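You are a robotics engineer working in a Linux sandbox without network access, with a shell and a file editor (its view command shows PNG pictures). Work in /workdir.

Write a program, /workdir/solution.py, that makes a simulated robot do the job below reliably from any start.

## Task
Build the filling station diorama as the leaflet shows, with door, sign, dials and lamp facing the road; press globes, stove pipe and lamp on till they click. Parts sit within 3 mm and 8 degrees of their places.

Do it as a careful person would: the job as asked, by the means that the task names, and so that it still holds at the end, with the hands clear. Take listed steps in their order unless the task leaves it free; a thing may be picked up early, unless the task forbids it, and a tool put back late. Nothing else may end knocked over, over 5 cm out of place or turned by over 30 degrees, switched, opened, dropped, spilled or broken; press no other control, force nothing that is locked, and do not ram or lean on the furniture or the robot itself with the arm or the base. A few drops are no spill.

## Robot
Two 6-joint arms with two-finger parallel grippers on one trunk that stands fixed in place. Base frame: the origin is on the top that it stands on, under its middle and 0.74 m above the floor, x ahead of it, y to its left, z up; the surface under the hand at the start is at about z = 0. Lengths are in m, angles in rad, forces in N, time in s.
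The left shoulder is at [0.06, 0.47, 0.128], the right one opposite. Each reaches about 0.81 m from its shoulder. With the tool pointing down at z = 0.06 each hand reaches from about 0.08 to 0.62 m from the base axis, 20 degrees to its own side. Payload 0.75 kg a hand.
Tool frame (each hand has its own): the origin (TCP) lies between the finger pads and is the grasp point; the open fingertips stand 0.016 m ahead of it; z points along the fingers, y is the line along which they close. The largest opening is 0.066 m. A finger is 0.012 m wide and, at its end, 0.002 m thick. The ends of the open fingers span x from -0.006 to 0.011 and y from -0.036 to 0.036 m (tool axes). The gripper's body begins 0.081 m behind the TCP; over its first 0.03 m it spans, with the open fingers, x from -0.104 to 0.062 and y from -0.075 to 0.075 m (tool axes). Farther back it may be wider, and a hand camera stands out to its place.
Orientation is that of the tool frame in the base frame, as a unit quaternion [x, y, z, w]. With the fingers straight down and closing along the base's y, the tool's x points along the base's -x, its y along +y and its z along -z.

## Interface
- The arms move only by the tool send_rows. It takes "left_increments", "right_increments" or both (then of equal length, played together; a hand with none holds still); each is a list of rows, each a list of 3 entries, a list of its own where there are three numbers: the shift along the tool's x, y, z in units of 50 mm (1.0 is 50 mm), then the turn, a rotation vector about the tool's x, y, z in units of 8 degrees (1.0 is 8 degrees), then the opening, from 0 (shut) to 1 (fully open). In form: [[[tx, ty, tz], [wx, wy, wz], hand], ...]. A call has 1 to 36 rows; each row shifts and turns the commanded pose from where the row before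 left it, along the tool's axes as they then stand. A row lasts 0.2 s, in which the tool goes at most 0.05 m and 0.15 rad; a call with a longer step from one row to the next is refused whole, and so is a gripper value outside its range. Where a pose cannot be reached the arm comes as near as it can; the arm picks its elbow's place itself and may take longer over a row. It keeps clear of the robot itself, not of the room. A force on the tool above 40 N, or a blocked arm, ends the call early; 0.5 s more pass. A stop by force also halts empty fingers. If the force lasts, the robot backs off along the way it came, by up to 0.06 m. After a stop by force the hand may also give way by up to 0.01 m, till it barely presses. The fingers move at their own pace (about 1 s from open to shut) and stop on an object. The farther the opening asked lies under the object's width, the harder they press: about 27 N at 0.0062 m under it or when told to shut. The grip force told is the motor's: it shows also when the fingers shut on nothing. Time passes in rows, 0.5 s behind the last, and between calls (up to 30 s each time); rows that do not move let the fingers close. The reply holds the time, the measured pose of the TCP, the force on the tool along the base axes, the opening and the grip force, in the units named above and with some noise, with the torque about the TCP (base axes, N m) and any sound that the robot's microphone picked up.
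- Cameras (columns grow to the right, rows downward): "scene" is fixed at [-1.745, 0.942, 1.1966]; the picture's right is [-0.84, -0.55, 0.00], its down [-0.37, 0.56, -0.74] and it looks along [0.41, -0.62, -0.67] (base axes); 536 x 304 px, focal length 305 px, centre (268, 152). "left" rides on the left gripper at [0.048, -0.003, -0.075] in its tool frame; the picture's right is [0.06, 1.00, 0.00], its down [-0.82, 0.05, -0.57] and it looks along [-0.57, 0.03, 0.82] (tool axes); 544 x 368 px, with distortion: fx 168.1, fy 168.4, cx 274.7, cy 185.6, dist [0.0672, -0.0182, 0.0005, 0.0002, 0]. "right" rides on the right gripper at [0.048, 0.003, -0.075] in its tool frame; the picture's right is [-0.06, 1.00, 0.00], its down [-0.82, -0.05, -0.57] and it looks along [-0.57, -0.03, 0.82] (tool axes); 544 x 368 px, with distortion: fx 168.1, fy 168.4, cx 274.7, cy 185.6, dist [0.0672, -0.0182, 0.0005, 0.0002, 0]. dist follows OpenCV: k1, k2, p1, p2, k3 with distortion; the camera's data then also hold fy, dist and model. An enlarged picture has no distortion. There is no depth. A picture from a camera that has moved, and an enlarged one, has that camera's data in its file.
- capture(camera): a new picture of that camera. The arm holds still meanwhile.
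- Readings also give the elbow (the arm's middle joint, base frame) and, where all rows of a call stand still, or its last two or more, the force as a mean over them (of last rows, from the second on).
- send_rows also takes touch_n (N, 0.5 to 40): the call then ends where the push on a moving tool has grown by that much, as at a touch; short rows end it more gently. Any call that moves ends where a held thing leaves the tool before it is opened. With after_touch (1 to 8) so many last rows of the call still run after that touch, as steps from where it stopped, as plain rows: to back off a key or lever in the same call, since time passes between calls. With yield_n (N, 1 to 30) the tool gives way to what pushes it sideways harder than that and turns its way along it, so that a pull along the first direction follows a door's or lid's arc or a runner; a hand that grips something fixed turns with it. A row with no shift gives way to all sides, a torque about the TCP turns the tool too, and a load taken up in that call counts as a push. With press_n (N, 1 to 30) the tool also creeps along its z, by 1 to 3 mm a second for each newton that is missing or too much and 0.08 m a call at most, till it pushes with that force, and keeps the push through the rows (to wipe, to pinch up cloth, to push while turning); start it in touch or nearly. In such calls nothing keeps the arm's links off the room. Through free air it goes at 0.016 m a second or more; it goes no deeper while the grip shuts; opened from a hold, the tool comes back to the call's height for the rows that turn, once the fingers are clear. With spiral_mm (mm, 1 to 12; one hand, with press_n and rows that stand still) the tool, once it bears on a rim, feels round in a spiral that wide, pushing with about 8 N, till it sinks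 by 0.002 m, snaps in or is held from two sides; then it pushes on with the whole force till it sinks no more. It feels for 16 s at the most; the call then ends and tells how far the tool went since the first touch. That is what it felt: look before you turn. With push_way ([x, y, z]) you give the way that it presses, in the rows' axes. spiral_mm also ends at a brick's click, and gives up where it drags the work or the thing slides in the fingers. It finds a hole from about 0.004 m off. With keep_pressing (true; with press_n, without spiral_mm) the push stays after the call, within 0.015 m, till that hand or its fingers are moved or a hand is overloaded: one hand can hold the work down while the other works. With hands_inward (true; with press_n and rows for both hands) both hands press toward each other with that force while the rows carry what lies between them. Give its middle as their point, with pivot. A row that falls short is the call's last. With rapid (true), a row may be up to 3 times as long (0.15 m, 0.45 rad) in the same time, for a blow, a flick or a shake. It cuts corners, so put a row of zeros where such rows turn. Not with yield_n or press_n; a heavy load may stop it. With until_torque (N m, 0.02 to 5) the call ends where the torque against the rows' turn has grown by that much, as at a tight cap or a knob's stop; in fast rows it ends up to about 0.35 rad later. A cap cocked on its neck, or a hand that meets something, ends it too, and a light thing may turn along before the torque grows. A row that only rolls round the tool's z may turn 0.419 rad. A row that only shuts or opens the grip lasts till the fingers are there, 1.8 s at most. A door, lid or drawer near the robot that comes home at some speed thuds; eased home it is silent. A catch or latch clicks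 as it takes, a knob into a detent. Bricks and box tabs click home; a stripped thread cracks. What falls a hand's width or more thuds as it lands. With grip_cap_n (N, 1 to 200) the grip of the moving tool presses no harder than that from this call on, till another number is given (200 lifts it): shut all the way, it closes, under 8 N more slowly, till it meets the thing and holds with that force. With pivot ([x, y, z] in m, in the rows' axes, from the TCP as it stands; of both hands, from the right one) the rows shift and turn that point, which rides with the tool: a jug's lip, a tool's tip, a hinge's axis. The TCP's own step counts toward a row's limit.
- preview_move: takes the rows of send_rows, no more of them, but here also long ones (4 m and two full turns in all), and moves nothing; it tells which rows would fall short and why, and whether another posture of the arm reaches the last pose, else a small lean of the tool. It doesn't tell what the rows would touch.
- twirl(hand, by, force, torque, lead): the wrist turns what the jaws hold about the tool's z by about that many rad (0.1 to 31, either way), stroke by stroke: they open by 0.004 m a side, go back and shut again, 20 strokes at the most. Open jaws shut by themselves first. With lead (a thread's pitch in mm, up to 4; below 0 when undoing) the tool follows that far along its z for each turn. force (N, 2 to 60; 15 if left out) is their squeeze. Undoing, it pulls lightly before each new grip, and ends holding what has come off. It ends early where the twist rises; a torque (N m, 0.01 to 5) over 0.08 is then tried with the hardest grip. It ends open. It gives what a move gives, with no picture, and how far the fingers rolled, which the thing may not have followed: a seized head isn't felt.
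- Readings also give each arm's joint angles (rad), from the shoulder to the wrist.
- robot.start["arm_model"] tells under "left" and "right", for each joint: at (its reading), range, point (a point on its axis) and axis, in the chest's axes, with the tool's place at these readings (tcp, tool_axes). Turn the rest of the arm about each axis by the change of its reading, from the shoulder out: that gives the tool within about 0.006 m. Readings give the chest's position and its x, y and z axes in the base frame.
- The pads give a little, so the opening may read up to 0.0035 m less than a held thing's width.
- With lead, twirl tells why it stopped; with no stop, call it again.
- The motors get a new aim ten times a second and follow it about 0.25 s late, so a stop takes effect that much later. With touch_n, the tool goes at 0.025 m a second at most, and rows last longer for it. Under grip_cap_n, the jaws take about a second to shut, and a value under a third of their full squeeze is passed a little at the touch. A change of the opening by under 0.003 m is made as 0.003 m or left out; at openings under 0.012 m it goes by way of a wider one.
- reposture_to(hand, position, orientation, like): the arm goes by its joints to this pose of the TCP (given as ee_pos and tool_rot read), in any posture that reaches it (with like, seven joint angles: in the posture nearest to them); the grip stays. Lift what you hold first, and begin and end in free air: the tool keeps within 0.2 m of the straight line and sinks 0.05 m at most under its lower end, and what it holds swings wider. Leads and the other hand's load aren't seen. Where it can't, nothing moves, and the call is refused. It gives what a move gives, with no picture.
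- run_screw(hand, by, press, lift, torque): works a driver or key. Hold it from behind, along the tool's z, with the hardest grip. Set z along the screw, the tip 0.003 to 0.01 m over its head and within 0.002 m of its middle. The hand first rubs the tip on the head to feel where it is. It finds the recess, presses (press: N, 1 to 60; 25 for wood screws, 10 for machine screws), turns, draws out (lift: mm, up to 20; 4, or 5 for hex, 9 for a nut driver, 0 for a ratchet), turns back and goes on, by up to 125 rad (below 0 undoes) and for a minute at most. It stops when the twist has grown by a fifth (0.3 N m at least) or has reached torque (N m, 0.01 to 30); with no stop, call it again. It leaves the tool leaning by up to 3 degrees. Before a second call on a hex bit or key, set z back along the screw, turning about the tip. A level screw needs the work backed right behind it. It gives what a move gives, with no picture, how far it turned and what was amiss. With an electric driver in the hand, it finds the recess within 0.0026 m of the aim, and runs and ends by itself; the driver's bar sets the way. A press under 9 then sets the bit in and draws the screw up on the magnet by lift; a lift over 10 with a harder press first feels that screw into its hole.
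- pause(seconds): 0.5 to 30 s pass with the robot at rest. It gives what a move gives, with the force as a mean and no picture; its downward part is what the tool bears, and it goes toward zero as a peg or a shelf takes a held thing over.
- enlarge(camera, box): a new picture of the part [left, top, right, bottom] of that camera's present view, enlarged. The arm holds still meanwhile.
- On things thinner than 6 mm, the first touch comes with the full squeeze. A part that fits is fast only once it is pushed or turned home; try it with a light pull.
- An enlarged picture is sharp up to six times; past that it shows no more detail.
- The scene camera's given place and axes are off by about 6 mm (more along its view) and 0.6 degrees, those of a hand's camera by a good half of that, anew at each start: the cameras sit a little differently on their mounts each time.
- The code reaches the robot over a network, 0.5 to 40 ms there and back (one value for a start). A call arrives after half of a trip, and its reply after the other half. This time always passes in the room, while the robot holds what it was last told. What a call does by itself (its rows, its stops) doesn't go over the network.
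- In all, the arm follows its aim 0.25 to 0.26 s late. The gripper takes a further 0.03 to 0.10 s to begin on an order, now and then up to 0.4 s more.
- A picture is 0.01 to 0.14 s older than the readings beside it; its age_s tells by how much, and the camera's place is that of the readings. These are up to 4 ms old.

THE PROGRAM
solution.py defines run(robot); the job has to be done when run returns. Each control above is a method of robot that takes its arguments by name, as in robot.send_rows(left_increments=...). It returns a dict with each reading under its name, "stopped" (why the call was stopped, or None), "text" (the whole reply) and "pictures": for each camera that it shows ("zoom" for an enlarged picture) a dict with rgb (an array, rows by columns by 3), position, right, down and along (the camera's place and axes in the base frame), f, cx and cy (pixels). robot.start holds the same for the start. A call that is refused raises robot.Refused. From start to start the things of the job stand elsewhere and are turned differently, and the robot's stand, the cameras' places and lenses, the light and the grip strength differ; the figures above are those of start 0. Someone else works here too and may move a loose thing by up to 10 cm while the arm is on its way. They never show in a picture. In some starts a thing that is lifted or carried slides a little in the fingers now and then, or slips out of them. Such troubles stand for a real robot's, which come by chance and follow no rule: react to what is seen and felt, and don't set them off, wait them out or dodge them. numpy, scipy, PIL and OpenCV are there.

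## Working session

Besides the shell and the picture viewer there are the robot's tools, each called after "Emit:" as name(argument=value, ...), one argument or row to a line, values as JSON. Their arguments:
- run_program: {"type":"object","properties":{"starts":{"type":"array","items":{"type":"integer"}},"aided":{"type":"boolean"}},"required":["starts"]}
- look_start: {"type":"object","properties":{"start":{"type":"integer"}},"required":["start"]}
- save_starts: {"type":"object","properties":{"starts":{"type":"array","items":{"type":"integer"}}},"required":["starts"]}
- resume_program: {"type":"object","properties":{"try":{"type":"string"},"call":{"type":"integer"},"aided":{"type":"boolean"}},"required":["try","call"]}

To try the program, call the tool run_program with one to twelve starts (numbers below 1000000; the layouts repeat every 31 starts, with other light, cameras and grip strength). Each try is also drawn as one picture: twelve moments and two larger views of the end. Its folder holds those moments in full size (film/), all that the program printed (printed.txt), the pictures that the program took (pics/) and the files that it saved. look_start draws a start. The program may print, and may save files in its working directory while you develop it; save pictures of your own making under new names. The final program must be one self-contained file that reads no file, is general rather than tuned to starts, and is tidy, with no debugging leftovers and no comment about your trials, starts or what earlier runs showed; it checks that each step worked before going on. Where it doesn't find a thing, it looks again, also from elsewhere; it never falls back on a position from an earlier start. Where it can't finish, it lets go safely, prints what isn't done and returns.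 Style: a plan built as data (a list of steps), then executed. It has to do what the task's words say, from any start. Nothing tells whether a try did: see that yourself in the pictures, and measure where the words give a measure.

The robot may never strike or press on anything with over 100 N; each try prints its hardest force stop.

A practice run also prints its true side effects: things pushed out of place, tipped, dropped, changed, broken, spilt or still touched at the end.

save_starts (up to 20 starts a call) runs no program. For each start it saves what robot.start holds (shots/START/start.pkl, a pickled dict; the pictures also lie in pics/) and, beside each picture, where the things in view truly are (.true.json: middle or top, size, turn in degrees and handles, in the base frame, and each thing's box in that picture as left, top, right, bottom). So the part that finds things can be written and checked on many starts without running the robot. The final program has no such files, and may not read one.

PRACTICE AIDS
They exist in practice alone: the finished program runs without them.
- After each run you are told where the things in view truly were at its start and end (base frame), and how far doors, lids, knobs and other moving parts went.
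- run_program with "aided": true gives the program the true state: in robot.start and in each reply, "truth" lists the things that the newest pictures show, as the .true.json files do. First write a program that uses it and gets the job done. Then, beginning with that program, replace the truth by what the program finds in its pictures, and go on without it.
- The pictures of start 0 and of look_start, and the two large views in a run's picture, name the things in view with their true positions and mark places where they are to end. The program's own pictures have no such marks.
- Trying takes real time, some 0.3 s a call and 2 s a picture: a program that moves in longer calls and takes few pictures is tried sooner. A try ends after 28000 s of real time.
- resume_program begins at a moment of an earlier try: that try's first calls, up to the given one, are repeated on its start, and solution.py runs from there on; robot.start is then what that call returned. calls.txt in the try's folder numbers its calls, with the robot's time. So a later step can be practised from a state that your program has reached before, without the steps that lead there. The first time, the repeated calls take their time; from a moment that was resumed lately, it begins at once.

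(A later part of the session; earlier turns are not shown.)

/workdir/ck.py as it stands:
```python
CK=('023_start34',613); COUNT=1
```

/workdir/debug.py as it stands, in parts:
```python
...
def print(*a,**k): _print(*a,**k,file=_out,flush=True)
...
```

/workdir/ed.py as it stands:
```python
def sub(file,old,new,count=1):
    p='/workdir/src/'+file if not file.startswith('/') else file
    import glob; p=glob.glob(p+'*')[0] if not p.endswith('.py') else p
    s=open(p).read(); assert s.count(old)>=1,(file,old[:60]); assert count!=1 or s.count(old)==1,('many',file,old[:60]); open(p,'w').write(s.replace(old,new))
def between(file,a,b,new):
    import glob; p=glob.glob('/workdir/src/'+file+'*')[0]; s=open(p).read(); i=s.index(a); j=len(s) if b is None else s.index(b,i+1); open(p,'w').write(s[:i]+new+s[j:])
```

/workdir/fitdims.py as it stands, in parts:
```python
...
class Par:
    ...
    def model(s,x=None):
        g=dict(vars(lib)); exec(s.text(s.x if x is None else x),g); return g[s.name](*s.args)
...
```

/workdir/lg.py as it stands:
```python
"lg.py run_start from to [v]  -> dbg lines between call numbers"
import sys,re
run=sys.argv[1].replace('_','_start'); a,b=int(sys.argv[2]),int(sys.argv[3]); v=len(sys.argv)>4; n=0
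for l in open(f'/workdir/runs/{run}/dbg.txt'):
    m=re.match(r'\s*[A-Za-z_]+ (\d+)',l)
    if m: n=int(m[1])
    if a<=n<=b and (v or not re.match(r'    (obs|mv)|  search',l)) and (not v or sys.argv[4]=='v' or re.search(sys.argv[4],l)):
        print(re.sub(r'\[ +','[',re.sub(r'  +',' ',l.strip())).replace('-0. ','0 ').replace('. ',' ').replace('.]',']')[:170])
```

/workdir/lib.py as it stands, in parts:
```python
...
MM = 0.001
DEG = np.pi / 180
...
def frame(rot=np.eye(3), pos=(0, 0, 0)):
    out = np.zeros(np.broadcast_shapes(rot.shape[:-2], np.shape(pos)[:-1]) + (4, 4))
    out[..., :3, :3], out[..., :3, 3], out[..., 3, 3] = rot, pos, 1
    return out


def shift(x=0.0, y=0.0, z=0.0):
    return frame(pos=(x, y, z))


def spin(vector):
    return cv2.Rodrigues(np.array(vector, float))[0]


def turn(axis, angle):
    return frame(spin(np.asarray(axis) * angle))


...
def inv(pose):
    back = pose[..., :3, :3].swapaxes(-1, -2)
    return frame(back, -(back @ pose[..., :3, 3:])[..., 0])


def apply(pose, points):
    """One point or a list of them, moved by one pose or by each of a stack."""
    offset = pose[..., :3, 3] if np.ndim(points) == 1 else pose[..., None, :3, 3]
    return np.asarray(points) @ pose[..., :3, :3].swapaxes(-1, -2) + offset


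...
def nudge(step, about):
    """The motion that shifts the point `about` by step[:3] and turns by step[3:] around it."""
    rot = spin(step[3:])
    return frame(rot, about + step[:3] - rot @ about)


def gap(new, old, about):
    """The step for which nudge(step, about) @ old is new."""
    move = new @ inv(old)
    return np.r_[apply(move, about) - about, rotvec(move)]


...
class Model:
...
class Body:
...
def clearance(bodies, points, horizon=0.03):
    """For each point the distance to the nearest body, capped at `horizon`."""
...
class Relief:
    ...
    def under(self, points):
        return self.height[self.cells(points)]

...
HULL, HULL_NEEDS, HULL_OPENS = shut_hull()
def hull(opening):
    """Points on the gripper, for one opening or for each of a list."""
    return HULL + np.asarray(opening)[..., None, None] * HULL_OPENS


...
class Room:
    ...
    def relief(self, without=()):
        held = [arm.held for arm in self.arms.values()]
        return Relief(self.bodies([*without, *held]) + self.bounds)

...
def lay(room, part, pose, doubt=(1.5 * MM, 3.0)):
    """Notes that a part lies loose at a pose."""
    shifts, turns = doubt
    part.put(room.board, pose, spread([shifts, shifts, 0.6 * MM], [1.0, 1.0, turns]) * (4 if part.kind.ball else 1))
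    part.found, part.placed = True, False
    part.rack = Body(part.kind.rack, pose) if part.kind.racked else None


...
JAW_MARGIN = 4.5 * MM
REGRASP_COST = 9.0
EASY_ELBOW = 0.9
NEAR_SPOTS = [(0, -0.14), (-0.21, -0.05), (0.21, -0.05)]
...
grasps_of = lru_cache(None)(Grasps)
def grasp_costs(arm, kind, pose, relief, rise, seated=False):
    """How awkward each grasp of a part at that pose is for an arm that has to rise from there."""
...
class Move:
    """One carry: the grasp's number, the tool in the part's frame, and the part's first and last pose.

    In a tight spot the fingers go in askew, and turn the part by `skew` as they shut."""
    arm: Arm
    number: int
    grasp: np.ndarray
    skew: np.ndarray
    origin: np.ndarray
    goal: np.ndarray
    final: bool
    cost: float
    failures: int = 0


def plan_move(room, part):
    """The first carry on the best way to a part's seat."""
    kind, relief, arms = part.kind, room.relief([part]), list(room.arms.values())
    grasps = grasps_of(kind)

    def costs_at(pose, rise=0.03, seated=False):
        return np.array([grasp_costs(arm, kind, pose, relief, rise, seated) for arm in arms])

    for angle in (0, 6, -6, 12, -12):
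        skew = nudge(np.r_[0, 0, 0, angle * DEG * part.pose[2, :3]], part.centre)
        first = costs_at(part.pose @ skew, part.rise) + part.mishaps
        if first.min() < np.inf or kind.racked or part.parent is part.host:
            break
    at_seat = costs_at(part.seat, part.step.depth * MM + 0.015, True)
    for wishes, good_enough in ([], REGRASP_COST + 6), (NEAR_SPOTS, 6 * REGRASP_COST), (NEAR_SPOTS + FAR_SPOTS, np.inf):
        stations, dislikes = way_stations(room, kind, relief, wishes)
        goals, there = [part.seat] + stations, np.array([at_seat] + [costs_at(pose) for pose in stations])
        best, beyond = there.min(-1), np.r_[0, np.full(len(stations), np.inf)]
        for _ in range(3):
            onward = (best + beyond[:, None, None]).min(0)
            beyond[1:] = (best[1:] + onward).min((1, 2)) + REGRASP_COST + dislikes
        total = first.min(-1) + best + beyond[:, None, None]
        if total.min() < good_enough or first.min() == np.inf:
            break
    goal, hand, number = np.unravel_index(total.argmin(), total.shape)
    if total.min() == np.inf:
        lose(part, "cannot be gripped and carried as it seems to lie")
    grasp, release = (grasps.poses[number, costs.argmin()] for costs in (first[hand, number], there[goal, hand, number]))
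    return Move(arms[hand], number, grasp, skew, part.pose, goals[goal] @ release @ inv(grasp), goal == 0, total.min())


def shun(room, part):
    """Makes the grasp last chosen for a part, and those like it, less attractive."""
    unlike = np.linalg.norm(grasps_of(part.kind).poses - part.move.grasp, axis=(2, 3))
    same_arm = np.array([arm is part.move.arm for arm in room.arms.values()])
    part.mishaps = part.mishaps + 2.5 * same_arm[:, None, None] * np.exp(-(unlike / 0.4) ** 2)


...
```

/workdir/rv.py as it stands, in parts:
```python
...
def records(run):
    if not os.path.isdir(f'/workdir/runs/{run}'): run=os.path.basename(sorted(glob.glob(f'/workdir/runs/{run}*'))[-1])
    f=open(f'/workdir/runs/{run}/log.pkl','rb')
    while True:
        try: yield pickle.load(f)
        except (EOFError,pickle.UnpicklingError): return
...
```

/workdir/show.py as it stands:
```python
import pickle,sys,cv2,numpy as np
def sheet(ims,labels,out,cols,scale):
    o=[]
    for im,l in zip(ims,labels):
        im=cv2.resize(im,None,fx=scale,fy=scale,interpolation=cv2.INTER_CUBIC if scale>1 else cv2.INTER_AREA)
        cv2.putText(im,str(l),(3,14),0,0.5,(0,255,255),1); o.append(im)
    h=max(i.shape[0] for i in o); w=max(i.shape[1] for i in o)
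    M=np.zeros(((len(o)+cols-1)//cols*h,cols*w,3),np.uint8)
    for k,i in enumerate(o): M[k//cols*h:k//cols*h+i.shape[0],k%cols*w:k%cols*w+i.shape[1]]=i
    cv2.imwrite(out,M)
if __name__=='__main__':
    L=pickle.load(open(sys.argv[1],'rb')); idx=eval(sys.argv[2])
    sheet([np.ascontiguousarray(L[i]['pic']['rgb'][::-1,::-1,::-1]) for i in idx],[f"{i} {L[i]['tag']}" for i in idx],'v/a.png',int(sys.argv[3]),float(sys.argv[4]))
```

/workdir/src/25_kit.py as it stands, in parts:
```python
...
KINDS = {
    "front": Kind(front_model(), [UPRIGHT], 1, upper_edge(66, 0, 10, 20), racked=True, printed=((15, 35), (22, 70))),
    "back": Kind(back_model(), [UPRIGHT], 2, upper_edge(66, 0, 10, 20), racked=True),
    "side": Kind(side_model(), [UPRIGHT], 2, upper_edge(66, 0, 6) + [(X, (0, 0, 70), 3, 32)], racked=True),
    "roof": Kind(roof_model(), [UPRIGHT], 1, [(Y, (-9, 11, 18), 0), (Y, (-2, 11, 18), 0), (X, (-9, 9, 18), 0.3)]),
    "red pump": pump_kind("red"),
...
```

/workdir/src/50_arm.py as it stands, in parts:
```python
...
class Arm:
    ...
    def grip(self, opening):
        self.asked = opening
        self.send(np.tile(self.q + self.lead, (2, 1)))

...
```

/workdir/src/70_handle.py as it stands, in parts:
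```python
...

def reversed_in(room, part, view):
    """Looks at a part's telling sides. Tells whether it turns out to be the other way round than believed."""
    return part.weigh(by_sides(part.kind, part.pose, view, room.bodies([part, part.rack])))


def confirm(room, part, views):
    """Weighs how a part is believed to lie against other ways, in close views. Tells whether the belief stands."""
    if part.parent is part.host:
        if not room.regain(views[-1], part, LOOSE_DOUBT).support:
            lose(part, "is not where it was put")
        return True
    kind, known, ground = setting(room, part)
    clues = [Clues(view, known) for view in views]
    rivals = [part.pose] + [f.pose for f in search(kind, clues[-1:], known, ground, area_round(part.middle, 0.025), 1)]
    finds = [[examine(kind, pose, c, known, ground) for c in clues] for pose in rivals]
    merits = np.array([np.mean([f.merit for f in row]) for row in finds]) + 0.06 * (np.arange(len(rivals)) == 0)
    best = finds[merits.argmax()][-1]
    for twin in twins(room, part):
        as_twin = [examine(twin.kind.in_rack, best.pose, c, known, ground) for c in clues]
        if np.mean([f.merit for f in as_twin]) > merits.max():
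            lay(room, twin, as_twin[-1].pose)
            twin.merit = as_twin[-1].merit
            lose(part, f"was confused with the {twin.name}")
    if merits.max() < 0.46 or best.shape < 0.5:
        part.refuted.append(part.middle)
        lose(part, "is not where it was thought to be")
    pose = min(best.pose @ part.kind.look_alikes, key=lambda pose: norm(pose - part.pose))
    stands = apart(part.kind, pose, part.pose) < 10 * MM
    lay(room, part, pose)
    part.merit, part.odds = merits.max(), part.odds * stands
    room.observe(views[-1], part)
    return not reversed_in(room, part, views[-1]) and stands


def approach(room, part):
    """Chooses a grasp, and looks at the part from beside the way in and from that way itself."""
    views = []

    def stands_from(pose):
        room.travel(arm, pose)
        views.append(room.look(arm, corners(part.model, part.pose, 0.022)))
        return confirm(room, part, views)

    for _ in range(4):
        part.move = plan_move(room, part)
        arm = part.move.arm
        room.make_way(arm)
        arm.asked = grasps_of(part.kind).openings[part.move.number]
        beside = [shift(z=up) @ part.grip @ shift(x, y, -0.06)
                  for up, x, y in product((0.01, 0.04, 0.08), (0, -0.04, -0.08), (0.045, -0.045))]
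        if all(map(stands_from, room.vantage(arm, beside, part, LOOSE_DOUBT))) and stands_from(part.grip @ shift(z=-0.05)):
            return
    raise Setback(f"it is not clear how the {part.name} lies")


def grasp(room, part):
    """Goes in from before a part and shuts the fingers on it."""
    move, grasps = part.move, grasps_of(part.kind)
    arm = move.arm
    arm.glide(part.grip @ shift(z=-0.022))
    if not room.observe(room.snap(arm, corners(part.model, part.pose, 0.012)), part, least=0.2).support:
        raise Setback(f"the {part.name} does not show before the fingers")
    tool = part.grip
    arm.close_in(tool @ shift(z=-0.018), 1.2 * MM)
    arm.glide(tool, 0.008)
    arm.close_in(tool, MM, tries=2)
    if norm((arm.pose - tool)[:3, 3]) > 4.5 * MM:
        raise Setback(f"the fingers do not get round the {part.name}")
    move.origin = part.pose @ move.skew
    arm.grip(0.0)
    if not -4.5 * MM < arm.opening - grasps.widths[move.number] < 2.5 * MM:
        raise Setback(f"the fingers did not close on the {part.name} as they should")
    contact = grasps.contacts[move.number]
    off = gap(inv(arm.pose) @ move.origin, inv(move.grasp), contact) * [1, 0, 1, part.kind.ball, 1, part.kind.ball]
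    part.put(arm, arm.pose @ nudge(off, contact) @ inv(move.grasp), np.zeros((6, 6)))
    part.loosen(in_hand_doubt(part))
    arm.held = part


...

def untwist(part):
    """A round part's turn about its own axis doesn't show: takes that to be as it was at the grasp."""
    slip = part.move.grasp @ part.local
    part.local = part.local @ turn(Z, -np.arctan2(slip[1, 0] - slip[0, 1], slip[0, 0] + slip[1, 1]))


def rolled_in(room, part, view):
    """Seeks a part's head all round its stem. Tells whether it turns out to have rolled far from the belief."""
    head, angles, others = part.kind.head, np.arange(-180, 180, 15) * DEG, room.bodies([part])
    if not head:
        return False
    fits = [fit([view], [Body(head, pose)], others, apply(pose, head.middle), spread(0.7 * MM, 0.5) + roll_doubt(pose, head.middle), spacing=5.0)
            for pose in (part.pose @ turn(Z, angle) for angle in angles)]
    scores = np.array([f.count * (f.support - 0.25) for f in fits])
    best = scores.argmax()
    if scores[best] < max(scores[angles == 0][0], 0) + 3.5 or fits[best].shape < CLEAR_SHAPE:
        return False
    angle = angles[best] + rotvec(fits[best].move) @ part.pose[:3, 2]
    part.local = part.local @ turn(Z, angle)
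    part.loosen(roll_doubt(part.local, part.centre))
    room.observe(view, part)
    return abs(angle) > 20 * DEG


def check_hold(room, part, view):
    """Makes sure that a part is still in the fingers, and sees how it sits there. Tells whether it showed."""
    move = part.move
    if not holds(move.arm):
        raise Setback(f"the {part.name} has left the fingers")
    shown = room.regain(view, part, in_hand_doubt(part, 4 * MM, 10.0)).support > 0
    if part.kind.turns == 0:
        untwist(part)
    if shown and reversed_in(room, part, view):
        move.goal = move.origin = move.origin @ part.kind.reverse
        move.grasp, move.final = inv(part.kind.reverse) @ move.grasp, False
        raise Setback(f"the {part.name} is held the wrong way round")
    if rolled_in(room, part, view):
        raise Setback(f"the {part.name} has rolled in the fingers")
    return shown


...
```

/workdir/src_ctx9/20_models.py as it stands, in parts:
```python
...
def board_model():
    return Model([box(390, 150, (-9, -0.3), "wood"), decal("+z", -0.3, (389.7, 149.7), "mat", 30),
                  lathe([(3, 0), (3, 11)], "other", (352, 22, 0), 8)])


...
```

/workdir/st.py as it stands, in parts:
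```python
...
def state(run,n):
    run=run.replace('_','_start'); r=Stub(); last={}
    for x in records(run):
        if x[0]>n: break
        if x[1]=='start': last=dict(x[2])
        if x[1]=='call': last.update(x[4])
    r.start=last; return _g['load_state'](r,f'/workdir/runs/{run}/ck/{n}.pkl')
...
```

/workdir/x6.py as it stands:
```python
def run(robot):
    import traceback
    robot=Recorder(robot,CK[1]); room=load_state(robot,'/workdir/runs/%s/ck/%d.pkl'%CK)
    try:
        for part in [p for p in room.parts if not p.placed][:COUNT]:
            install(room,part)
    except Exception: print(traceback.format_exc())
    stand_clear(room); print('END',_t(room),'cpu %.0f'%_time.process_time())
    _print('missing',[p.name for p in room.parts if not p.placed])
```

```bash
cd /workdir && cat build.py; ls -la lib.py; head -c 300 lib.py; cat dev.py | head -12; python lg.py 024_34 613 720 'plan|mv|STOP|Setb|grip|confirm|seek' | cut -c1-170
```

```text
import glob,sys
def source(files=None):
    return "".join(open(f).read() for f in sorted(files or glob.glob('/workdir/src/*.py'))).replace('§','')
if __name__=='__main__':
    s=source()
    for f in sys.argv[1:]: s+="\n\n"+open(f).read()
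    open('/workdir/solution.py','w').write(s); print(len(s.splitlines()),'lines')
-rw-r--r-- 1 agent agent 125403 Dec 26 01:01 lib.py
"""Builds the filling station diorama with two arms and their hand cameras.

Every part is modelled as a few convex solids. The models are fitted to the edges in the hand
cameras' pictures: to find the parts, to measure how the arms truly stand, and to line a held part
up with its place. Grasps and import re,sys,types,pickle,time,json,glob,os
import numpy as np,cv2
np.set_printoptions(precision=4,suppress=True,linewidth=200)
import build
open('/workdir/lib.py','w').write(build.source())
import lib
from lib import *
from show import sheet
def load(run): return pickle.load(open(f'/workdir/runs/{run}/log.pkl','rb'))
def draw(view,bodies,others=(),scale=2,spacing=3,col=(0,255,0),im=None,flip=True):
    if im is None: im=cv2.resize(view.rgb[...,::-1],None,fx=scale,fy=scale,interpolation=cv2.INTER_CUBIC)
    for b in bodies:
plan 613 t898 lamp right 29.9 tilt 17 az 46 cam lo > tilt 14 az -38 cam lo station [0 0 30] w13 d12
confirm 616 t930 lamp 0.57/0.65/0.82 0.58/0.65/0.83 moved [0.1 -2.8 -2 16.6 2.8 -2.1]
mv 617 t932 5 off [-0.5 0.1 -3 0.1 0.5 0 ] F [1.6 0.3 3 ]
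confirm 618 t932 lamp 0.62/0.66/0.86 0.43/0.52/0.82 0.58/0.66/0.84 0.42/0.47/0.81 moved [0.4 0 0.8 0.1 0.7 -0.2]
mv 619 t934 3 off [-1.8 0.1 -0.2 0.4 0.1 0 ] F [0.5 -1.2 4.2]
mv 621 t935 1 off [0.5 0.1 -0.8 0 0.2 -0.2] F [0.6 -1.6 6.1]
STOPPED 622 send_rows stopped in row 4 (right hand): the force on the tool passed its limit at 42 N (the readings are from after the stop); the commanded pose is now the 
Setback: the right arm was stopped: stopped in row 4 (right hand): the force on the tool passed its limit at 42 N (the readings are from after the stop); the commanded po
grip 623 t937 21.7 -> 21.3 F 0.0 moved [0 0 -0.1 0 0 0 ]
mv 624 t939 4 off [2.1 1.1 1.2 -0.2 -0.3 0.2] F [0.5 2.1 -7.7]
Setback: the lamp cannot be gripped and carried as it seems to lie.
seek 632 t975 lamp 0.98 [315 -401 13]
plan 632 t975 lamp right 33.4 tilt 16 az 93 cam lo > tilt 9 az -65 cam lo station [0 0 52] w6 d12
confirm 635 t1007 lamp 0.54/0.67/0.80 0.54/0.67/0.81 moved [0.4 -0.9 -0.4 3.2 2 -1 ]
mv 636 t1008 2 off [1.1 -2.4 0.3 0 -0.1 -0.1] F [0.8 -0.4 4.9]
confirm 637 t1008 lamp 0.55/0.66/0.83 0.58/0.65/0.84 0.56/0.67/0.82 0.52/0.64/0.78 moved [-0.1 -0.9 0.5 12.3 0.3 -0.1]
mv 638 t1010 4 off [-0.1 1.1 -1.2 0 0.1 -0.2] F [1.6 -0.3 4.3]
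mv 640 t1011 1 off [-0.4 -0.1 -0.2 0.3 0.4 0.2] F [1.9 -1.8 4.3]
mv 641 t1012 4 off [-1.6 -3.6 3 0.3 0 -0.6] F [-6.5 -10.1 27.3]
Setback: the fingers do not get round the lamp.
grip 643 t1014 15.0 -> 13.6 F 0.1 moved [0 0 0 0 0 0]
mv 644 t1016 4 off [-0.9 4 -6.1 -0.4 0.2 0.7] F [0.4 1.5 -7.3]
Setback: the lamp cannot be gripped and carried as it seems to lie.
seek 653 t1059 lamp 0.90 [315 -401 13]
plan 653 t1059 lamp right 14.2 tilt 29 az 160 cam up > tilt 60 az 73 cam lo final [0 0 52] w6 d12
confirm 655 t1064 lamp 0.60/0.60/0.77 0.72/0.65/0.88 moved [-0.6 -1.7 -0.5 21.4 6 1.5]
mv 656 t1066 6 off [-1 -0.3 -0.5 -0.5 0.2 -0.1] F [2.3 0.7 2.4]
confirm 657 t1066 lamp 0.72/0.65/0.89 0.53/0.62/0.82 0.58/0.51/0.75 0.51/0.57/0.79 moved [0.9 -0.1 0.5 0.4 -0.1 0.4]
mv 658 t1068 3 off [-0.9 -0.4 0.5 0 0.5 -0.1] F [1.8 -1.4 4.7]
mv 660 t1069 1 off [-0.8 1.2 -0.6 0.2 -0.1 0.1] F [11.6 -2.5 -5.1]
mv 661 t1069 1 off [-0.7 0.1 0.8 0.1 0 0.2] F [-1.9 0.9 -5.1]
mv 662 t1071 4 off [2.9 -3.4 5.2 0.4 -0.2 -0.9] F [8.2 -6.7 19.3]
Setback: the fingers do not get round the lamp.
grip 664 t1073 15.0 -> 14.0 F 0.1 moved [0 0.1 0 0 0 0 ]
mv 665 t1074 4 off [-1.1 3.3 -3.7 -0.4 -0.2 0.8] F [-1.8 0.5 -6.7]
Setback: the lamp cannot be gripped and carried as it seems to lie.
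seek 673 t1111 lamp 0.90 [315 -401 13]
plan 673 t1111 lamp right 16.3 tilt 17 az 151 cam up > tilt 72 az 73 cam lo final [0 0 52] w6 d12
confirm 675 t1136 lamp 0.62/0.64/0.75 0.61/0.61/0.75 moved [-0.3 0.1 0 9.4 5.3 2 ]
mv 676 t1137 3 off [-0.5 -0.2 -3 -0.1 -0.1 -0.2] F [2.1 0.3 1.4]
confirm 677 t1137 lamp 0.77/0.67/0.90 0.61/0.69/0.82 0.61/0.60/0.75 0.63/0.69/0.82 moved [-0.1 -0.7 -0.4 3 -0.5 -0.7]
mv 678 t1139 3 off [-0.2 0.8 1.1 0.1 0.6 0 ] F [1.6 -0.4 4.4]
mv 680 t1140 1 off [-0.1 1.3 0 -0.2 0.1 0.2] F [3 -0.1 3.9]
mv 681 t1140 1 off [0.1 0 -0.5 0.2 0 -0.1] F [2.7 -0.9 2.8]
mv 682 t1142 4 off [0.9 -2.5 2.7 0.3 0.1 -0.4] F [4.4 -3.1 12.2]
mv 683 t1143 1 off [0.8 -2.6 2.4 0.2 -0.1 -0.6] F [3.7 -5.7 21.5]
grip 685 t1145 0.0 -> 4.9 F 27.8 moved [-1.4 0.8 1.1 0.3 -0.3 -1.1]
mv 686 t1146 6 off [-2.7 4.9 -5.7 -0.3 -0.1 0.9] F [-0.3 0.2 -8 ]
Setback: the lamp has slid too far in the fingers.
mv 694 t1167 3 off [0 0.3 1.4 -0.2 0 0.1] F [0.5 -0.7 -9.1]
mv 701 t1188 2 off [0.3 -0.2 -1.4 -0.1 0 -0.1] F [1.1 0.1 3.6]
mv 702 t1188 1 off [-1.3 -0.1 -0.8 0.1 0.5 0 ] F [3.8 0.1 -4.8]
mv 703 t1189 1 off [1.1 -0.1 -0.8 0.1 -0.3 -0.1] F [5.6 0.5 -4.3]
mv 704 t1190 1 off [0.3 0.2 -0.4 -0.3 -0.1 -0.2] F [-0.7 -0.8 -7 ]
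mv 705 t1192 5 off [-1 1 1.3 0 0.2 0 ] F [0.3 -0.2 5.9]
grip 707 t1194 15.0 -> 14.7 F 0.2 moved [-0.1 -1.3 0 0.1 0 -0.1]
mv 708 t1195 6 off [0.6 0.3 0.1 0 0 -0.1] F [0.7 0.5 -7.8]
grip 710 t1203 66.0 -> 66.1 F 0.0 moved [-0.4 0.2 -0.4 0.2 -0.1 -0.1]
```

```bash
cd /workdir && cat > t61.py <<'E'
from rv import *
run=sys.argv[1]; want=eval(sys.argv[2]); last=None; reads={}
def rp(r,h): return frame(Rotation.from_quat(r[h+'_tool_rot']).as_matrix(),r[h+'_ee_pos'])
for r in records(run):
    if r[1]=='call' and 'right_ee_pos' in r[4]: reads[r[0]]=r[4]
    if r[1]=='view': last=r
    if r[1]=='call' and r[0] in want:
        h=last[3]; T=last[5]@inv(rp(reads[max(k for k in reads if k<=last[2])],h))@rp(r[4],h); op=r[4][h+'_finger_gap']; th=last[8]
        H=apply(T,hull(op)); B=[Body(board_model(),th['board'])]; L=[Body(KINDS['lamp'].model,th['lamp'])]
        cb,cl=clearance(B,H),clearance(L,H)
        print(r[0],'op %.1f'%(op*1e3),'lowest %.1f'%(H[:,2].min()*1e3),'board %.1f'%(cb.min()*1e3),(hull(op)[cb.argmin()]*1e3).round(1),'lamp %.1f'%(cl.min()*1e3),(hull(op)[cl.argmin()]*1e3).round(1),'F',r[4][h+'_wrist_force'])
E
python t61.py 024_start34 "[621,622,640,641,661,662,681,682,683]"; python t61.py 023_start34 "[622,623,624,642,643,661,662,663]"; python t61.py 023_start56 "[575,576,577]"; sed -n '/def board_model/,/^$/p;/def finger_model/,/^$/p' src/20_models.py; python rv2.py 2 1.5 1 024_34:639,679
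```

```text
621 op 22.0 lowest 8.3 board 13.1 [ 9.4 13.  16. ] lamp 7.3 [ 9.4 11.  16. ] F [0.6, -1.6, 6.1]
622 op 21.3 lowest -0.3 board 8.2 [-1.6 12.6 16. ] lamp -1.7 [ 9.4 10.6 16. ] F [-0.7, -0.7, 2.9]
640 op 14.3 lowest 12.4 board 12.5 [ 9.4 -7.2 16. ] lamp 11.9 [-1.6 -7.2 16. ] F [1.9, -1.8, 4.3]
641 op 13.3 lowest -0.0 board 7.2 [ 9.4 -8.6 16. ] lamp 0.4 [ 9.4 -6.6 16. ] F [-6.5, -10.1, 27.3]
661 op 14.7 lowest 9.3 board 10.0 [-1.6  7.4 16. ] lamp 9.3 [-1.6 -7.4 16. ] F [-1.9, 0.9, -5.1]
662 op 13.6 lowest 1.1 board 5.2 [-2.8 10.2 13. ] lamp 2.6 [-1.6  6.8 16. ] F [8.2, -6.7, 19.3]
681 op 14.3 lowest 13.5 board 10.6 [-1.6  7.2 16. ] lamp 10.2 [-1.6  7.2 16. ] F [2.7, -0.9, 2.8]
682 op 14.3 lowest 0.7 board 4.8 [-3.9 12.  10. ] lamp 1.0 [ 2.1  7.2 16. ] F [4.4, -3.1, 12.2]
683 op 14.0 lowest 0.4 board 5.0 [-3.9 11.8 10. ] lamp 0.6 [ 2.1  7.  16. ] F [3.7, -5.7, 21.5]
622 op 22.0 lowest 8.2 board 13.2 [ 5.7 13.  16. ] lamp 7.2 [ 9.4 11.  16. ] F [5.3, -2.4, -4.8]
623 op 21.3 lowest -0.4 board 8.1 [-1.6 12.6 16. ] lamp -2.0 [ 9.4 10.6 16. ] F [-10.6, -9.4, 29.1]
624 op 21.3 lowest -0.1 board 8.2 [-1.6 12.6 16. ] lamp -1.8 [ 9.4 10.6 16. ] F [-1.3, -0.4, 4.1]
642 op 13.6 lowest -0.2 board 4.5 [-1.6  8.8 16. ] lamp 2.5 [ 9.4  6.8 16. ] F [-1.0, -6.8, 21.1]
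643 op 13.3 lowest -0.4 board 4.9 [-1.6  8.6 16. ] lamp 2.0 [ 9.4  6.6 16. ] F [-3.2, -10.5, 30.2]
661 op 14.7 lowest 1.3 board 2.6 [-3.9 12.2 10. ] lamp 2.0 [ 5.7  7.4 16. ] F [2.7, -1.7, 6.9]
662 op 14.3 lowest 1.1 board 2.9 [-3.9 12.  10. ] lamp 1.6 [ 5.7  7.2 16. ] F [4.8, -2.2, 14.1]
663 op 14.3 lowest 1.0 board 2.8 [-3.9 12.  10. ] lamp 1.7 [ 5.7  7.2 16. ] F [6.4, -3.7, 16.5]
575 op 21.5 lowest 23.9 board 15.2 [ -1.6 -12.8  16. ] lamp 9.8 [ -1.6 -10.8  16. ] F [-4.1, -1.3, -1.9]
576 op 21.5 lowest 10.4 board 1.7 [ -1.6 -12.8  16. ] lamp 2.2 [  5.7 -10.8  16. ] F [3.9, -1.1, 14.1]
577 op 21.5 lowest 10.2 board 1.5 [ -1.6 -12.8  16. ] lamp 2.2 [  9.4 -10.8  16. ] F [5.7, -3.1, 21.2]
def board_model():
    return Model([box(390, 150, (-9, -0.3), "wood"), decal("+z", -0.3, (389.7, 149.7), "mat", 30),
                  lathe([(3, 0), (3, 11)], "other", (352, 22, 0), 8)])

def finger_model():
    """One finger in the tool's frame, shut."""
    rings = []
    for back, y1 in ((0, 1.44), (42, 21.2), (70, 29)):
        x0, x1, y0 = -1.1 - 0.39 * back, 8.9 + 0.19 * back, -0.2 + 0.11 * back
        rings.append([(x, y, 15 - back) for x, y in ((x0, y0), (x1, y0), (x1, y1), (x0, y1))])
    knuckle = lathe([(10.2, 6.5), (10.2, 30)], "other", (18.2, 0, -50.5), 12, spin(-X * np.pi / 2))
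    return Model([Solid(rings, "hand"), knuckle, box((-29, 23), (6, 34), (-77, -45), "other")])
```

View /workdir/v/a.png

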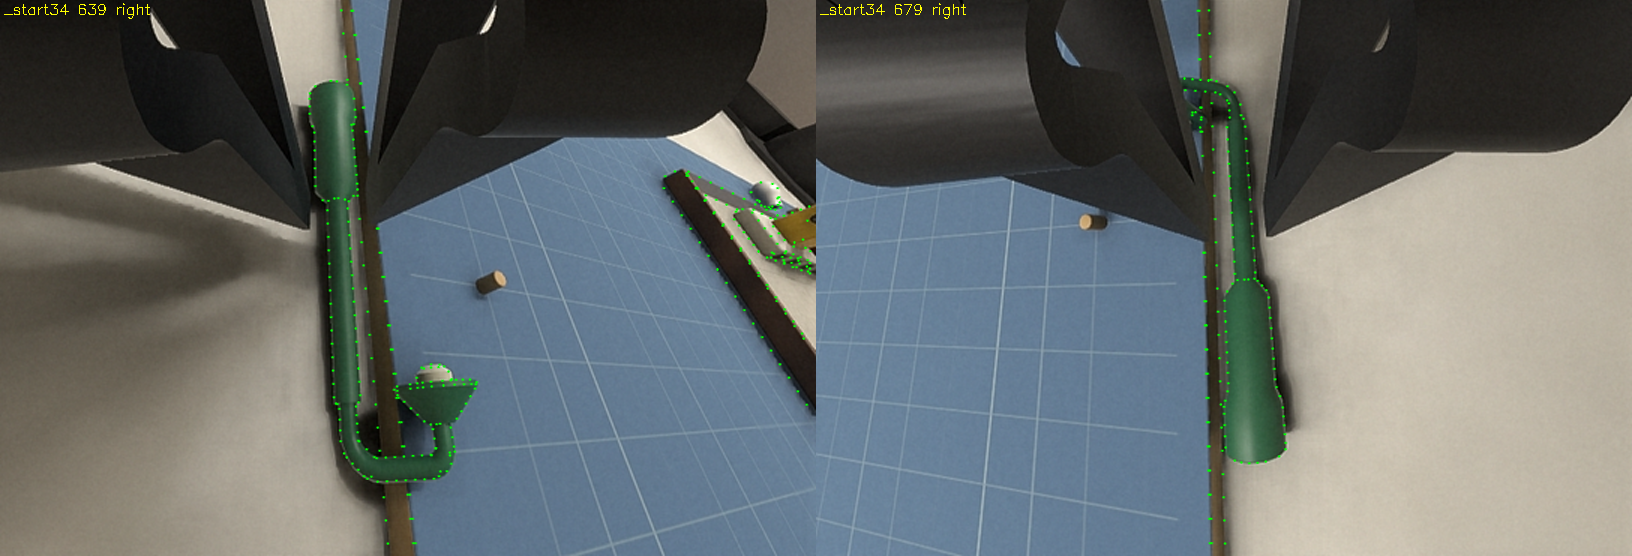

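```bash
cd /workdir && cat > t62.py <<'E'
from st import *
room=state('023_34',613); p=next(p for p in room.parts if p.name=='lamp'); g=grasps_of(p.kind)
P={}
for r in records('024_start34'):
    if r[1]=='view' and r[2] in (621,620,639,659,679) and 'lamp' in r[8]: P[r[2]]=r[8]['lamp']
P[0]=p.pose
rel=room.relief([p]); arm=room.arms['right']
for n,pose in P.items():
    print(n,'axis z at 0,30,52,92',(apply(pose,np.outer([0,30,52,92],Z)*MM)[:,2]*1e3).round(1),'head',(apply(pose,[0,-.02,.09])*1e3).round(1),'lowest %.1f'%(1e3*(apply(pose,p.model.points)[:,2]-rel.under(apply(pose,p.model.points))).min()))
    for up in (0,1.5):
        c=grasp_costs(arm,p.kind,shift(z=up*MM)@pose,rel,.03).min(1); s=grasp_costs(arm,p.kind,p.seat,rel,.024,True).min(1); k=np.flatnonzero(np.isfinite(c))
        print('   up',up,len(k),'direct',np.isfinite(c+s).sum(),'%.1f'%(c+s).min(),sorted({tuple((apply(g.poses[i,0],g.contacts[i])*1e3).round()[2:].tolist()+[g.contacts[i,2]*1e3]) for i in k}))
E
timeout 300 python t62.py
```

```text
620 axis z at 0,30,52,92 [8.1 6.6 5.5 3.5] head [ 353.6 -396.    17.7] lowest -0.3
   up 0 0 direct 0 inf []
   up 1.5 0 direct 0 inf []
639 axis z at 0,30,52,92 [8.4 6.8 5.7 3.6] head [ 352.5 -396.7   18.1] lowest 0.0
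   up 0 0 direct 0 inf []
   up 1.5 0 direct 0 inf []
659 axis z at 0,30,52,92 [9.1 7.4 6.1 3.7] head [ 353.2 -396.9   18.3] lowest 0.5
   up 0 0 direct 0 inf []
   up 1.5 0 direct 0 inf []
679 axis z at 0,30,52,92 [8.6 7.5 6.7 5.2] head [ 352.3 -395.    17. ] lowest -0.7
   up 0 0 direct 0 inf []
   up 1.5 14 direct 0 inf [(30.0, np.float64(12.0)), (52.0, np.float64(12.0)), (72.0, np.float64(12.0))]
0 axis z at 0,30,52,92 [8.4 8.5 8.5 8.7] head [ 352.2 -389.8   17.8] lowest 0.1
   up 0 0 direct 0 inf []
   up 1.5 0 direct 0 inf []
```

```bash
cd /workdir && cat >> t62.py <<'E'
for n in (0,639):
    pose=P[n]; why(room,p,pose)
    T=(pose@g.poses)[:,0]; ok=(np.arccos(np.clip(-T[:,2,2],-1,1))<40*DEG)&(abs(T[:,2,1])<.4); num=np.flatnonzero(ok); T=T[ok]
    for name,W in (('shut',g.widths),('open',g.openings)):
        H=apply(T,hull(W[num])); R=rel.room(H)-HULL_NEEDS; bad=(R<0).sum(1); 
        for i in np.argsort(bad)[:5]:
            j=R[i].argmin(); print(name,bad[i],(apply(g.poses[num[i],0],g.contacts[num[i]])*1e3).round(),g.contacts[num[i],2],'tilt %.0f cant %.2f'%(np.degrees(np.arccos(-T[i,2,2])),T[i,2,1]),(H[i,j]*1e3).round(1),(hull(W[num[i]])[j]*1e3).round(1),'under %.1f'%(rel.under(H[i,j])*1e3))
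print(room.board.pose[:3,3],apply(room.board.pose,[.39,0,0]))
E
timeout 300 python t62.py | tail -26
```

```text
   up 1.5 0 direct 0 inf []
  left attitude 540 reach 0 max -0.23 room 0 both 0 final 0
  right attitude 540 reach 222 max 0.69 room 0 both 0 final 0
shut 0 [ 0.  0. 72.] 0.012 tilt 32 cant 0.21 [ 333.4 -401.5    8.2] [ 5.7  6.4 13. ] under 0.0
shut 0 [ 0.  0. 52.] 0.012 tilt 32 cant 0.21 [ 307.7 -400.9    8.6] [10.5  7.8 10. ] under 0.0
shut 0 [ 0.  0. 52.] 0.012 tilt 38 cant 0.21 [ 307.9 -400.7    8. ] [10.5  7.8 10. ] under 0.0
shut 0 [ 0.  0. 72.] 0.009000000000000001 tilt 12 cant -0.21 [ 327.9 -401.2    6. ] [-2.8 -6.4 13. ] under 0.0
shut 0 [ 0.  0. 72.] 0.012 tilt 17 cant -0.21 [ 336.1 -401.5    8.7] [ 5.7 -6.4 13. ] under 0.0
open 4 [ 0.  0. 52.] 0.012 tilt 32 cant 0.21 [ 318.  -398.8    8.1] [ 2.1  9.5 16. ] under 8.7
open 4 [ 0.  0. 52.] 0.012 tilt 12 cant -0.21 [ 308.9 -398.7    6.6] [-1.6 -9.5 16. ] under 8.7
open 4 [ 0.  0. 52.] 0.012 tilt 14 cant -0.21 [ 309.4 -398.6    6.1] [-1.6 -9.5 16. ] under 8.7
open 4 [ 0.  0. 52.] 0.012 tilt 27 cant -0.21 [ 311.1 -398.9    7.7] [ 2.1 -9.5 16. ] under 8.7
open 4 [ 0.  0. 52.] 0.012 tilt 14 cant -0.21 [ 308.6 -398.9    7.2] [-1.6 -9.5 16. ] under 8.7
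  left attitude 366 reach 0 max -0.23 room 0 both 0 final 0
  right attitude 366 reach 150 max 0.66 room 0 both 0 final 0
shut 0 [ 0.  0. 30.] 0.012 tilt 14 cant -0.24 [ 299.6 -399.     5.6] [-3.9 11.2 10. ] under 0.0
shut 0 [ 0.  0. 30.] 0.012 tilt 14 cant -0.24 [ 299.4 -398.8    6.4] [-3.9 11.2 10. ] under 0.0
shut 0 [ 0.  0. 30.] 0.012 tilt 14 cant 0.24 [ 283.8 -399.1    5.7] [ -3.9 -11.2  10. ] under 0.0
shut 0 [ 0.  0. 30.] 0.012 tilt 14 cant 0.24 [ 284.  -398.9    6.5] [ -3.9 -11.2  10. ] under 0.0
shut 0 [ 0.  0. 30.] 0.012 tilt 3 cant 0.01 [ 294.8 -399.1    9.2] [ 0.9 11.2 10. ] under 0.0
open 8 [ 0.  0. 30.] 0.012 tilt 3 cant 0.01 [ 297.6 -397.4    3.3] [-1.6 12.9 16. ] under 8.7
open 8 [ 0.  0. 30.] 0.012 tilt 3 cant -0.01 [ 286.2 -397.3    3.3] [ -1.6 -12.9  16. ] under 8.7
open 9 [ 0.  0. 30.] 0.012 tilt 3 cant 0.01 [ 297.1 -397.4    2.8] [-1.6 12.9 16. ] under 8.7
open 9 [ 0.  0. 30.] 0.012 tilt 9 cant 0.01 [ 297.9 -397.4    3.9] [-1.6 12.9 16. ] under 8.7
open 9 [ 0.  0. 30.] 0.012 tilt 27 cant -0.01 [ 285.1 -397.3    6. ] [ -1.6 -12.9  16. ] under 8.7
[ 0.3201 -0.0089  0.009 ] [ 0.3048 -0.3986  0.009 ]
```

```bash
cd /workdir && cat >> t61.py <<'E'
        print('    tips',(apply(T,[[.004,op/2,.016],[.004,-op/2,.016]])*1e3).round(1).tolist(),'lamp',(apply(th['lamp'],np.outer([30,52],Z)*MM)*1e3).round(1).tolist(),'edge',(apply(th['board'],[.39,0,0])*1e3).round(1),'cant %.2f'%T[2,1])
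E
python t61.py 024_start34 "[621,622,640,641,661,662,681,682]"
```

```text
621 op 22.0 lowest 8.3 board 13.1 [ 9.4 13.  16. ] lamp 7.3 [ 9.4 11.  16. ] F [0.6, -1.6, 6.1]
    tips [[291.7, -412.3, 21.3], [295.3, -430.9, 10.3]] lamp [[292.8, -409.7, 6.6], [314.8, -409.8, 5.5]] edge [ 304.8 -398.6    9. ] cant 0.50
622 op 21.3 lowest -0.3 board 8.2 [-1.6 12.6 16. ] lamp -1.7 [ 9.4 10.6 16. ] F [-0.7, -0.7, 2.9]
    tips [[292.4, -408.6, 12.5], [295.6, -426.7, 1.8]] lamp [[292.8, -409.7, 6.6], [314.8, -409.8, 5.5]] edge [ 304.8 -398.6    9. ] cant 0.51
640 op 14.3 lowest 12.4 board 12.5 [ 9.4 -7.2 16. ] lamp 11.9 [-1.6 -7.2 16. ] F [1.9, -1.8, 4.3]
    tips [[313.5, -423.9, 13.7], [314.0, -411.7, 21.1]] lamp [[291.8, -410.3, 6.8], [313.7, -410.4, 5.7]] edge [ 304.8 -398.6    9. ] cant -0.51
641 op 13.3 lowest -0.0 board 7.2 [ 9.4 -8.6 16. ] lamp 0.4 [ 9.4 -6.6 16. ] F [-6.5, -10.1, 27.3]
    tips [[311.1, -419.3, 1.3], [311.7, -407.9, 8.1]] lamp [[291.8, -410.3, 6.8], [313.7, -410.4, 5.7]] edge [ 304.8 -398.6    9. ] cant -0.51
661 op 14.7 lowest 9.3 board 10.0 [-1.6  7.4 16. ] lamp 9.3 [-1.6 -7.4 16. ] F [-1.9, 0.9, -5.1]
    tips [[321.2, -410.9, 20.6], [320.7, -423.5, 13.0]] lamp [[292.4, -410.6, 7.4], [314.3, -410.7, 6.1]] edge [ 304.8 -398.6    9. ] cant 0.52
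662 op 13.6 lowest 1.1 board 5.2 [-2.8 10.2 13. ] lamp 2.6 [-1.6  6.8 16. ] F [8.2, -6.7, 19.3]
    tips [[315.2, -407.7, 11.9], [314.5, -419.3, 4.9]] lamp [[292.4, -410.6, 7.4], [314.3, -410.7, 6.1]] edge [ 304.8 -398.6    9. ] cant 0.52
681 op 14.3 lowest 13.5 board 10.6 [-1.6  7.2 16. ] lamp 10.2 [-1.6  7.2 16. ] F [2.7, -0.9, 2.8]
    tips [[319.0, -409.5, 21.1], [318.6, -422.8, 16.0]] lamp [[291.8, -410.6, 7.5], [313.8, -410.8, 6.7]] edge [ 304.8 -398.6    9. ] cant 0.36
682 op 14.3 lowest 0.7 board 4.8 [-3.9 12.  10. ] lamp 1.0 [ 2.1  7.2 16. ] F [4.4, -3.1, 12.2]
    tips [[313.4, -407.2, 8.3], [312.9, -420.6, 3.2]] lamp [[291.8, -410.6, 7.5], [313.8, -410.8, 6.7]] edge [ 304.8 -398.6    9. ] cant 0.36
```

```bash
cd /workdir && python - <<'E'
from ed import *
between('65','''    for angle in (0, 6, -6, 12, -12):''','''    at_seat = ''','''    skews = [nudge(np.r_[step[:3] @ part.pose[:3, :3], step[3:] @ part.pose[:3, :3]], part.centre) for step in SKEWS]
    firsts = [costs_at(part.pose, part.rise) + part.mishaps]
    if firsts[0].min() > AWKWARD and not kind.racked and part.parent is not part.host:
        firsts += [costs_at(part.pose @ skew, part.rise) + part.mishaps + SKEW_COST for skew in skews[1:]]
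    first = np.min(firsts, 0)
''')
between('65','''    grasp, release = (''','''def shun(''','''    way = first[hand, number].argmin()
    grasp, release = grasps.poses[number, [way, there[goal, hand, number].argmin()]]
    skew = skews[np.argmin([costs[hand, number, way] for costs in firsts])]
    return Move(arms[hand], number, grasp, skew, part.pose, goals[goal] @ release @ inv(grasp), goal == 0, total.min())


''')
sub('65','''REGRASP_COST = 9.0
''','''REGRASP_COST, SKEW_COST, AWKWARD = 9.0, 2.5, 7.0
SKEWS = np.array([np.r_[0, 0, 0, angle * DEG * Z] for angle in (0, 6, -6, 12, -12)]
                 + [np.r_[spin(Z * k * np.pi / 4) @ [2.5 * MM, 0, 0.5 * MM], 0, 0, 0] for k in range(8)])
''')
sub('65','''In a tight spot the fingers go in askew, and turn the part by `skew` as they shut.''','''In a tight spot the fingers go in askew, and move the part by `skew` as they shut.''')
sub('70','''def reversed_in(''','''def untwisted(kind, pose, like):
    """A round part's turn about its own axis doesn't show: takes that to be as in another pose."""
    slip = inv(like) @ pose
    return pose @ turn(Z, (kind.turns == 0) * np.arctan2(slip[0, 1] - slip[1, 0], slip[0, 0] + slip[1, 1]))


def reversed_in(''')
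between('70','def untwist(part):','def rolled_in(','')
sub('70','''    if part.kind.turns == 0:
        untwist(part)
''','''    part.local = untwisted(part.kind, part.local, inv(move.grasp))
''')
sub('70','''    lay(room, part, pose)
    part.merit, part.odds''','''    lay(room, part, untwisted(part.kind, pose, part.pose))
    part.merit, part.odds''')
sub('70','''def approach(''','''def clear_grips(room, part):
    """The tool's pose for the chosen grasp, as little higher as the fingers need. None comes if they find no room."""
    tools = np.array([shift(z=up * MM) @ part.grip for up in (0, 0.5, 1, 1.5, 2)])
    points = apply(tools, hull(grasps_of(part.kind).openings[part.move.number] - 2 * MM))
    spare = np.minimum((room.relief([part]).room(points) - HULL_NEEDS / 2).min(1), MM)
    return list(tools[spare >= max(spare.max(), 0)][:1])


def approach(''')
sub('70','''        return confirm(room, part, views)
''','''        return confirm(room, part, views) and clear_grips(room, part)
''')
sub('70','''    tool = part.grip
''','''    tool = (clear_grips(room, part) + [shift(z=2 * MM) @ part.grip])[0]
''')
E
sed -i 's/None comes if they find no room\./The list is empty if they find no room./' src/70_handle.py; grep -n "clear_grips" -A1 src/70_handle.py | head -20; python build.py debug.py ck.py x6.py; cat > t63.py <<'E'
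from st import *
room=state('023_34',613); p=next(p for p in room.parts if p.name=='lamp'); g=grasps_of(p.kind)
for r in records('024_start34'):
    if r[1]=='view' and r[2]==639: pose=r[8]['lamp']
lay(room,p,pose)
t=time.time(); m=p.move=plan_move(room,p); print(apply(m.grasp,g.contacts[m.number]).round(3),p.grip[2,:3].round(2),m.cost,m.final,gap(p.pose@m.skew,p.pose,p.middle).round(4),time.time()-t,(clear_grips(room,p)[0]-p.grip)[2,3])
E
timeout 500 python t63.py
```

```text
51:def clear_grips(room, part):
52-    """The tool's pose for the chosen grasp, as little higher as the fingers need. The list is empty if they find no room."""
--
66:        return confirm(room, part, views) and clear_grips(room, part)
67-
--
87:    tool = (clear_grips(room, part) + [shift(z=2 * MM) @ part.grip])[0]
88-    arm.close_in(tool @ shift(z=-0.018), 1.2 * MM)
2730 linesTraceback (most recent call last):
  File "/workdir/t63.py", line 6, in <module>
    t=time.time(); m=p.move=plan_move(room,p); print(apply(m.grasp,g.contacts[m.number]).round(3),p.grip[2,:3].round(2),m.cost,m.final,gap(p.pose@m.skew,p.pose,p.middle).round(4),time.time()-t,(clear_grips(room,p)[0]-p.grip)[2,3])
                            ~~~~~~~~~^^^^^^^^
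  File "/workdir/lib.py", line 2130, in plan_move
    lose(part, "cannot be gripped and carried as it seems to lie")
    ~~~~^^^^^^^^^^^^^^^^^^^^^^^^^^^^^^^^^^^^^^^^^^^^^^^^^^^^^^^^^^
  File "/workdir/lib.py", line 1812, in lose
    raise Setback(f"the {part.name} {reason}")
lib.Setback: the lamp cannot be gripped and carried as it seems to lie
```

```bash
cd /workdir && grep -n '"lamp"' -A4 src/25_kit.py && python - <<'E'
from ed import *
between('25','''                 [(spin(Z * a * DEG) @ Y, (0, 0, 30), 0)''','''                 head=Model(''','''                 [(spin(Z * a * DEG) @ Y, (0, 0, z), z / 20 - 1.5)
                  for z, angles in ((30, range(0, 180, 15)), (52, range(0, 180, 15)), (72, (-15, 0, 15))) for a in angles],
''')
E
timeout 500 python t63.py
```

```text
72:    "lamp": Kind(lamp_model(), [UPRIGHT, ON_LEFT, ON_RIGHT], 1,
73-                 [(spin(Z * a * DEG) @ Y, (0, 0, 30), 0) for a in range(0, 180, 15)]
74-                 + [(spin(Z * a * DEG) @ Y, (0, 0, z), z / 20 - 1.5) for a in (-15, 0, 15) for z in (52, 72)],
75-                 head=Model([solid for solid in lamp_model().solids if solid.middle[1] < -2 * MM])),
76-    "sign": Kind(sign_model(), [UPRIGHT], 1, upper_edge(21, 0, 12), racked=True, printed=((-30, 30), (13, 26)), twin="fence"),Traceback (most recent call last):
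  File "/workdir/t63.py", line 6, in <module>
    t=time.time(); m=p.move=plan_move(room,p); print(apply(m.grasp,g.contacts[m.number]).round(3),p.grip[2,:3].round(2),m.cost,m.final,gap(p.pose@m.skew,p.pose,p.middle).round(4),time.time()-t,(clear_grips(room,p)[0]-p.grip)[2,3])
                            ~~~~~~~~~^^^^^^^^
  File "/workdir/lib.py", line 2130, in plan_move
    lose(part, "cannot be gripped and carried as it seems to lie")
    ~~~~^^^^^^^^^^^^^^^^^^^^^^^^^^^^^^^^^^^^^^^^^^^^^^^^^^^^^^^^^^
  File "/workdir/lib.py", line 1812, in lose
    raise Setback(f"the {part.name} {reason}")
lib.Setback: the lamp cannot be gripped and carried as it seems to lie
```

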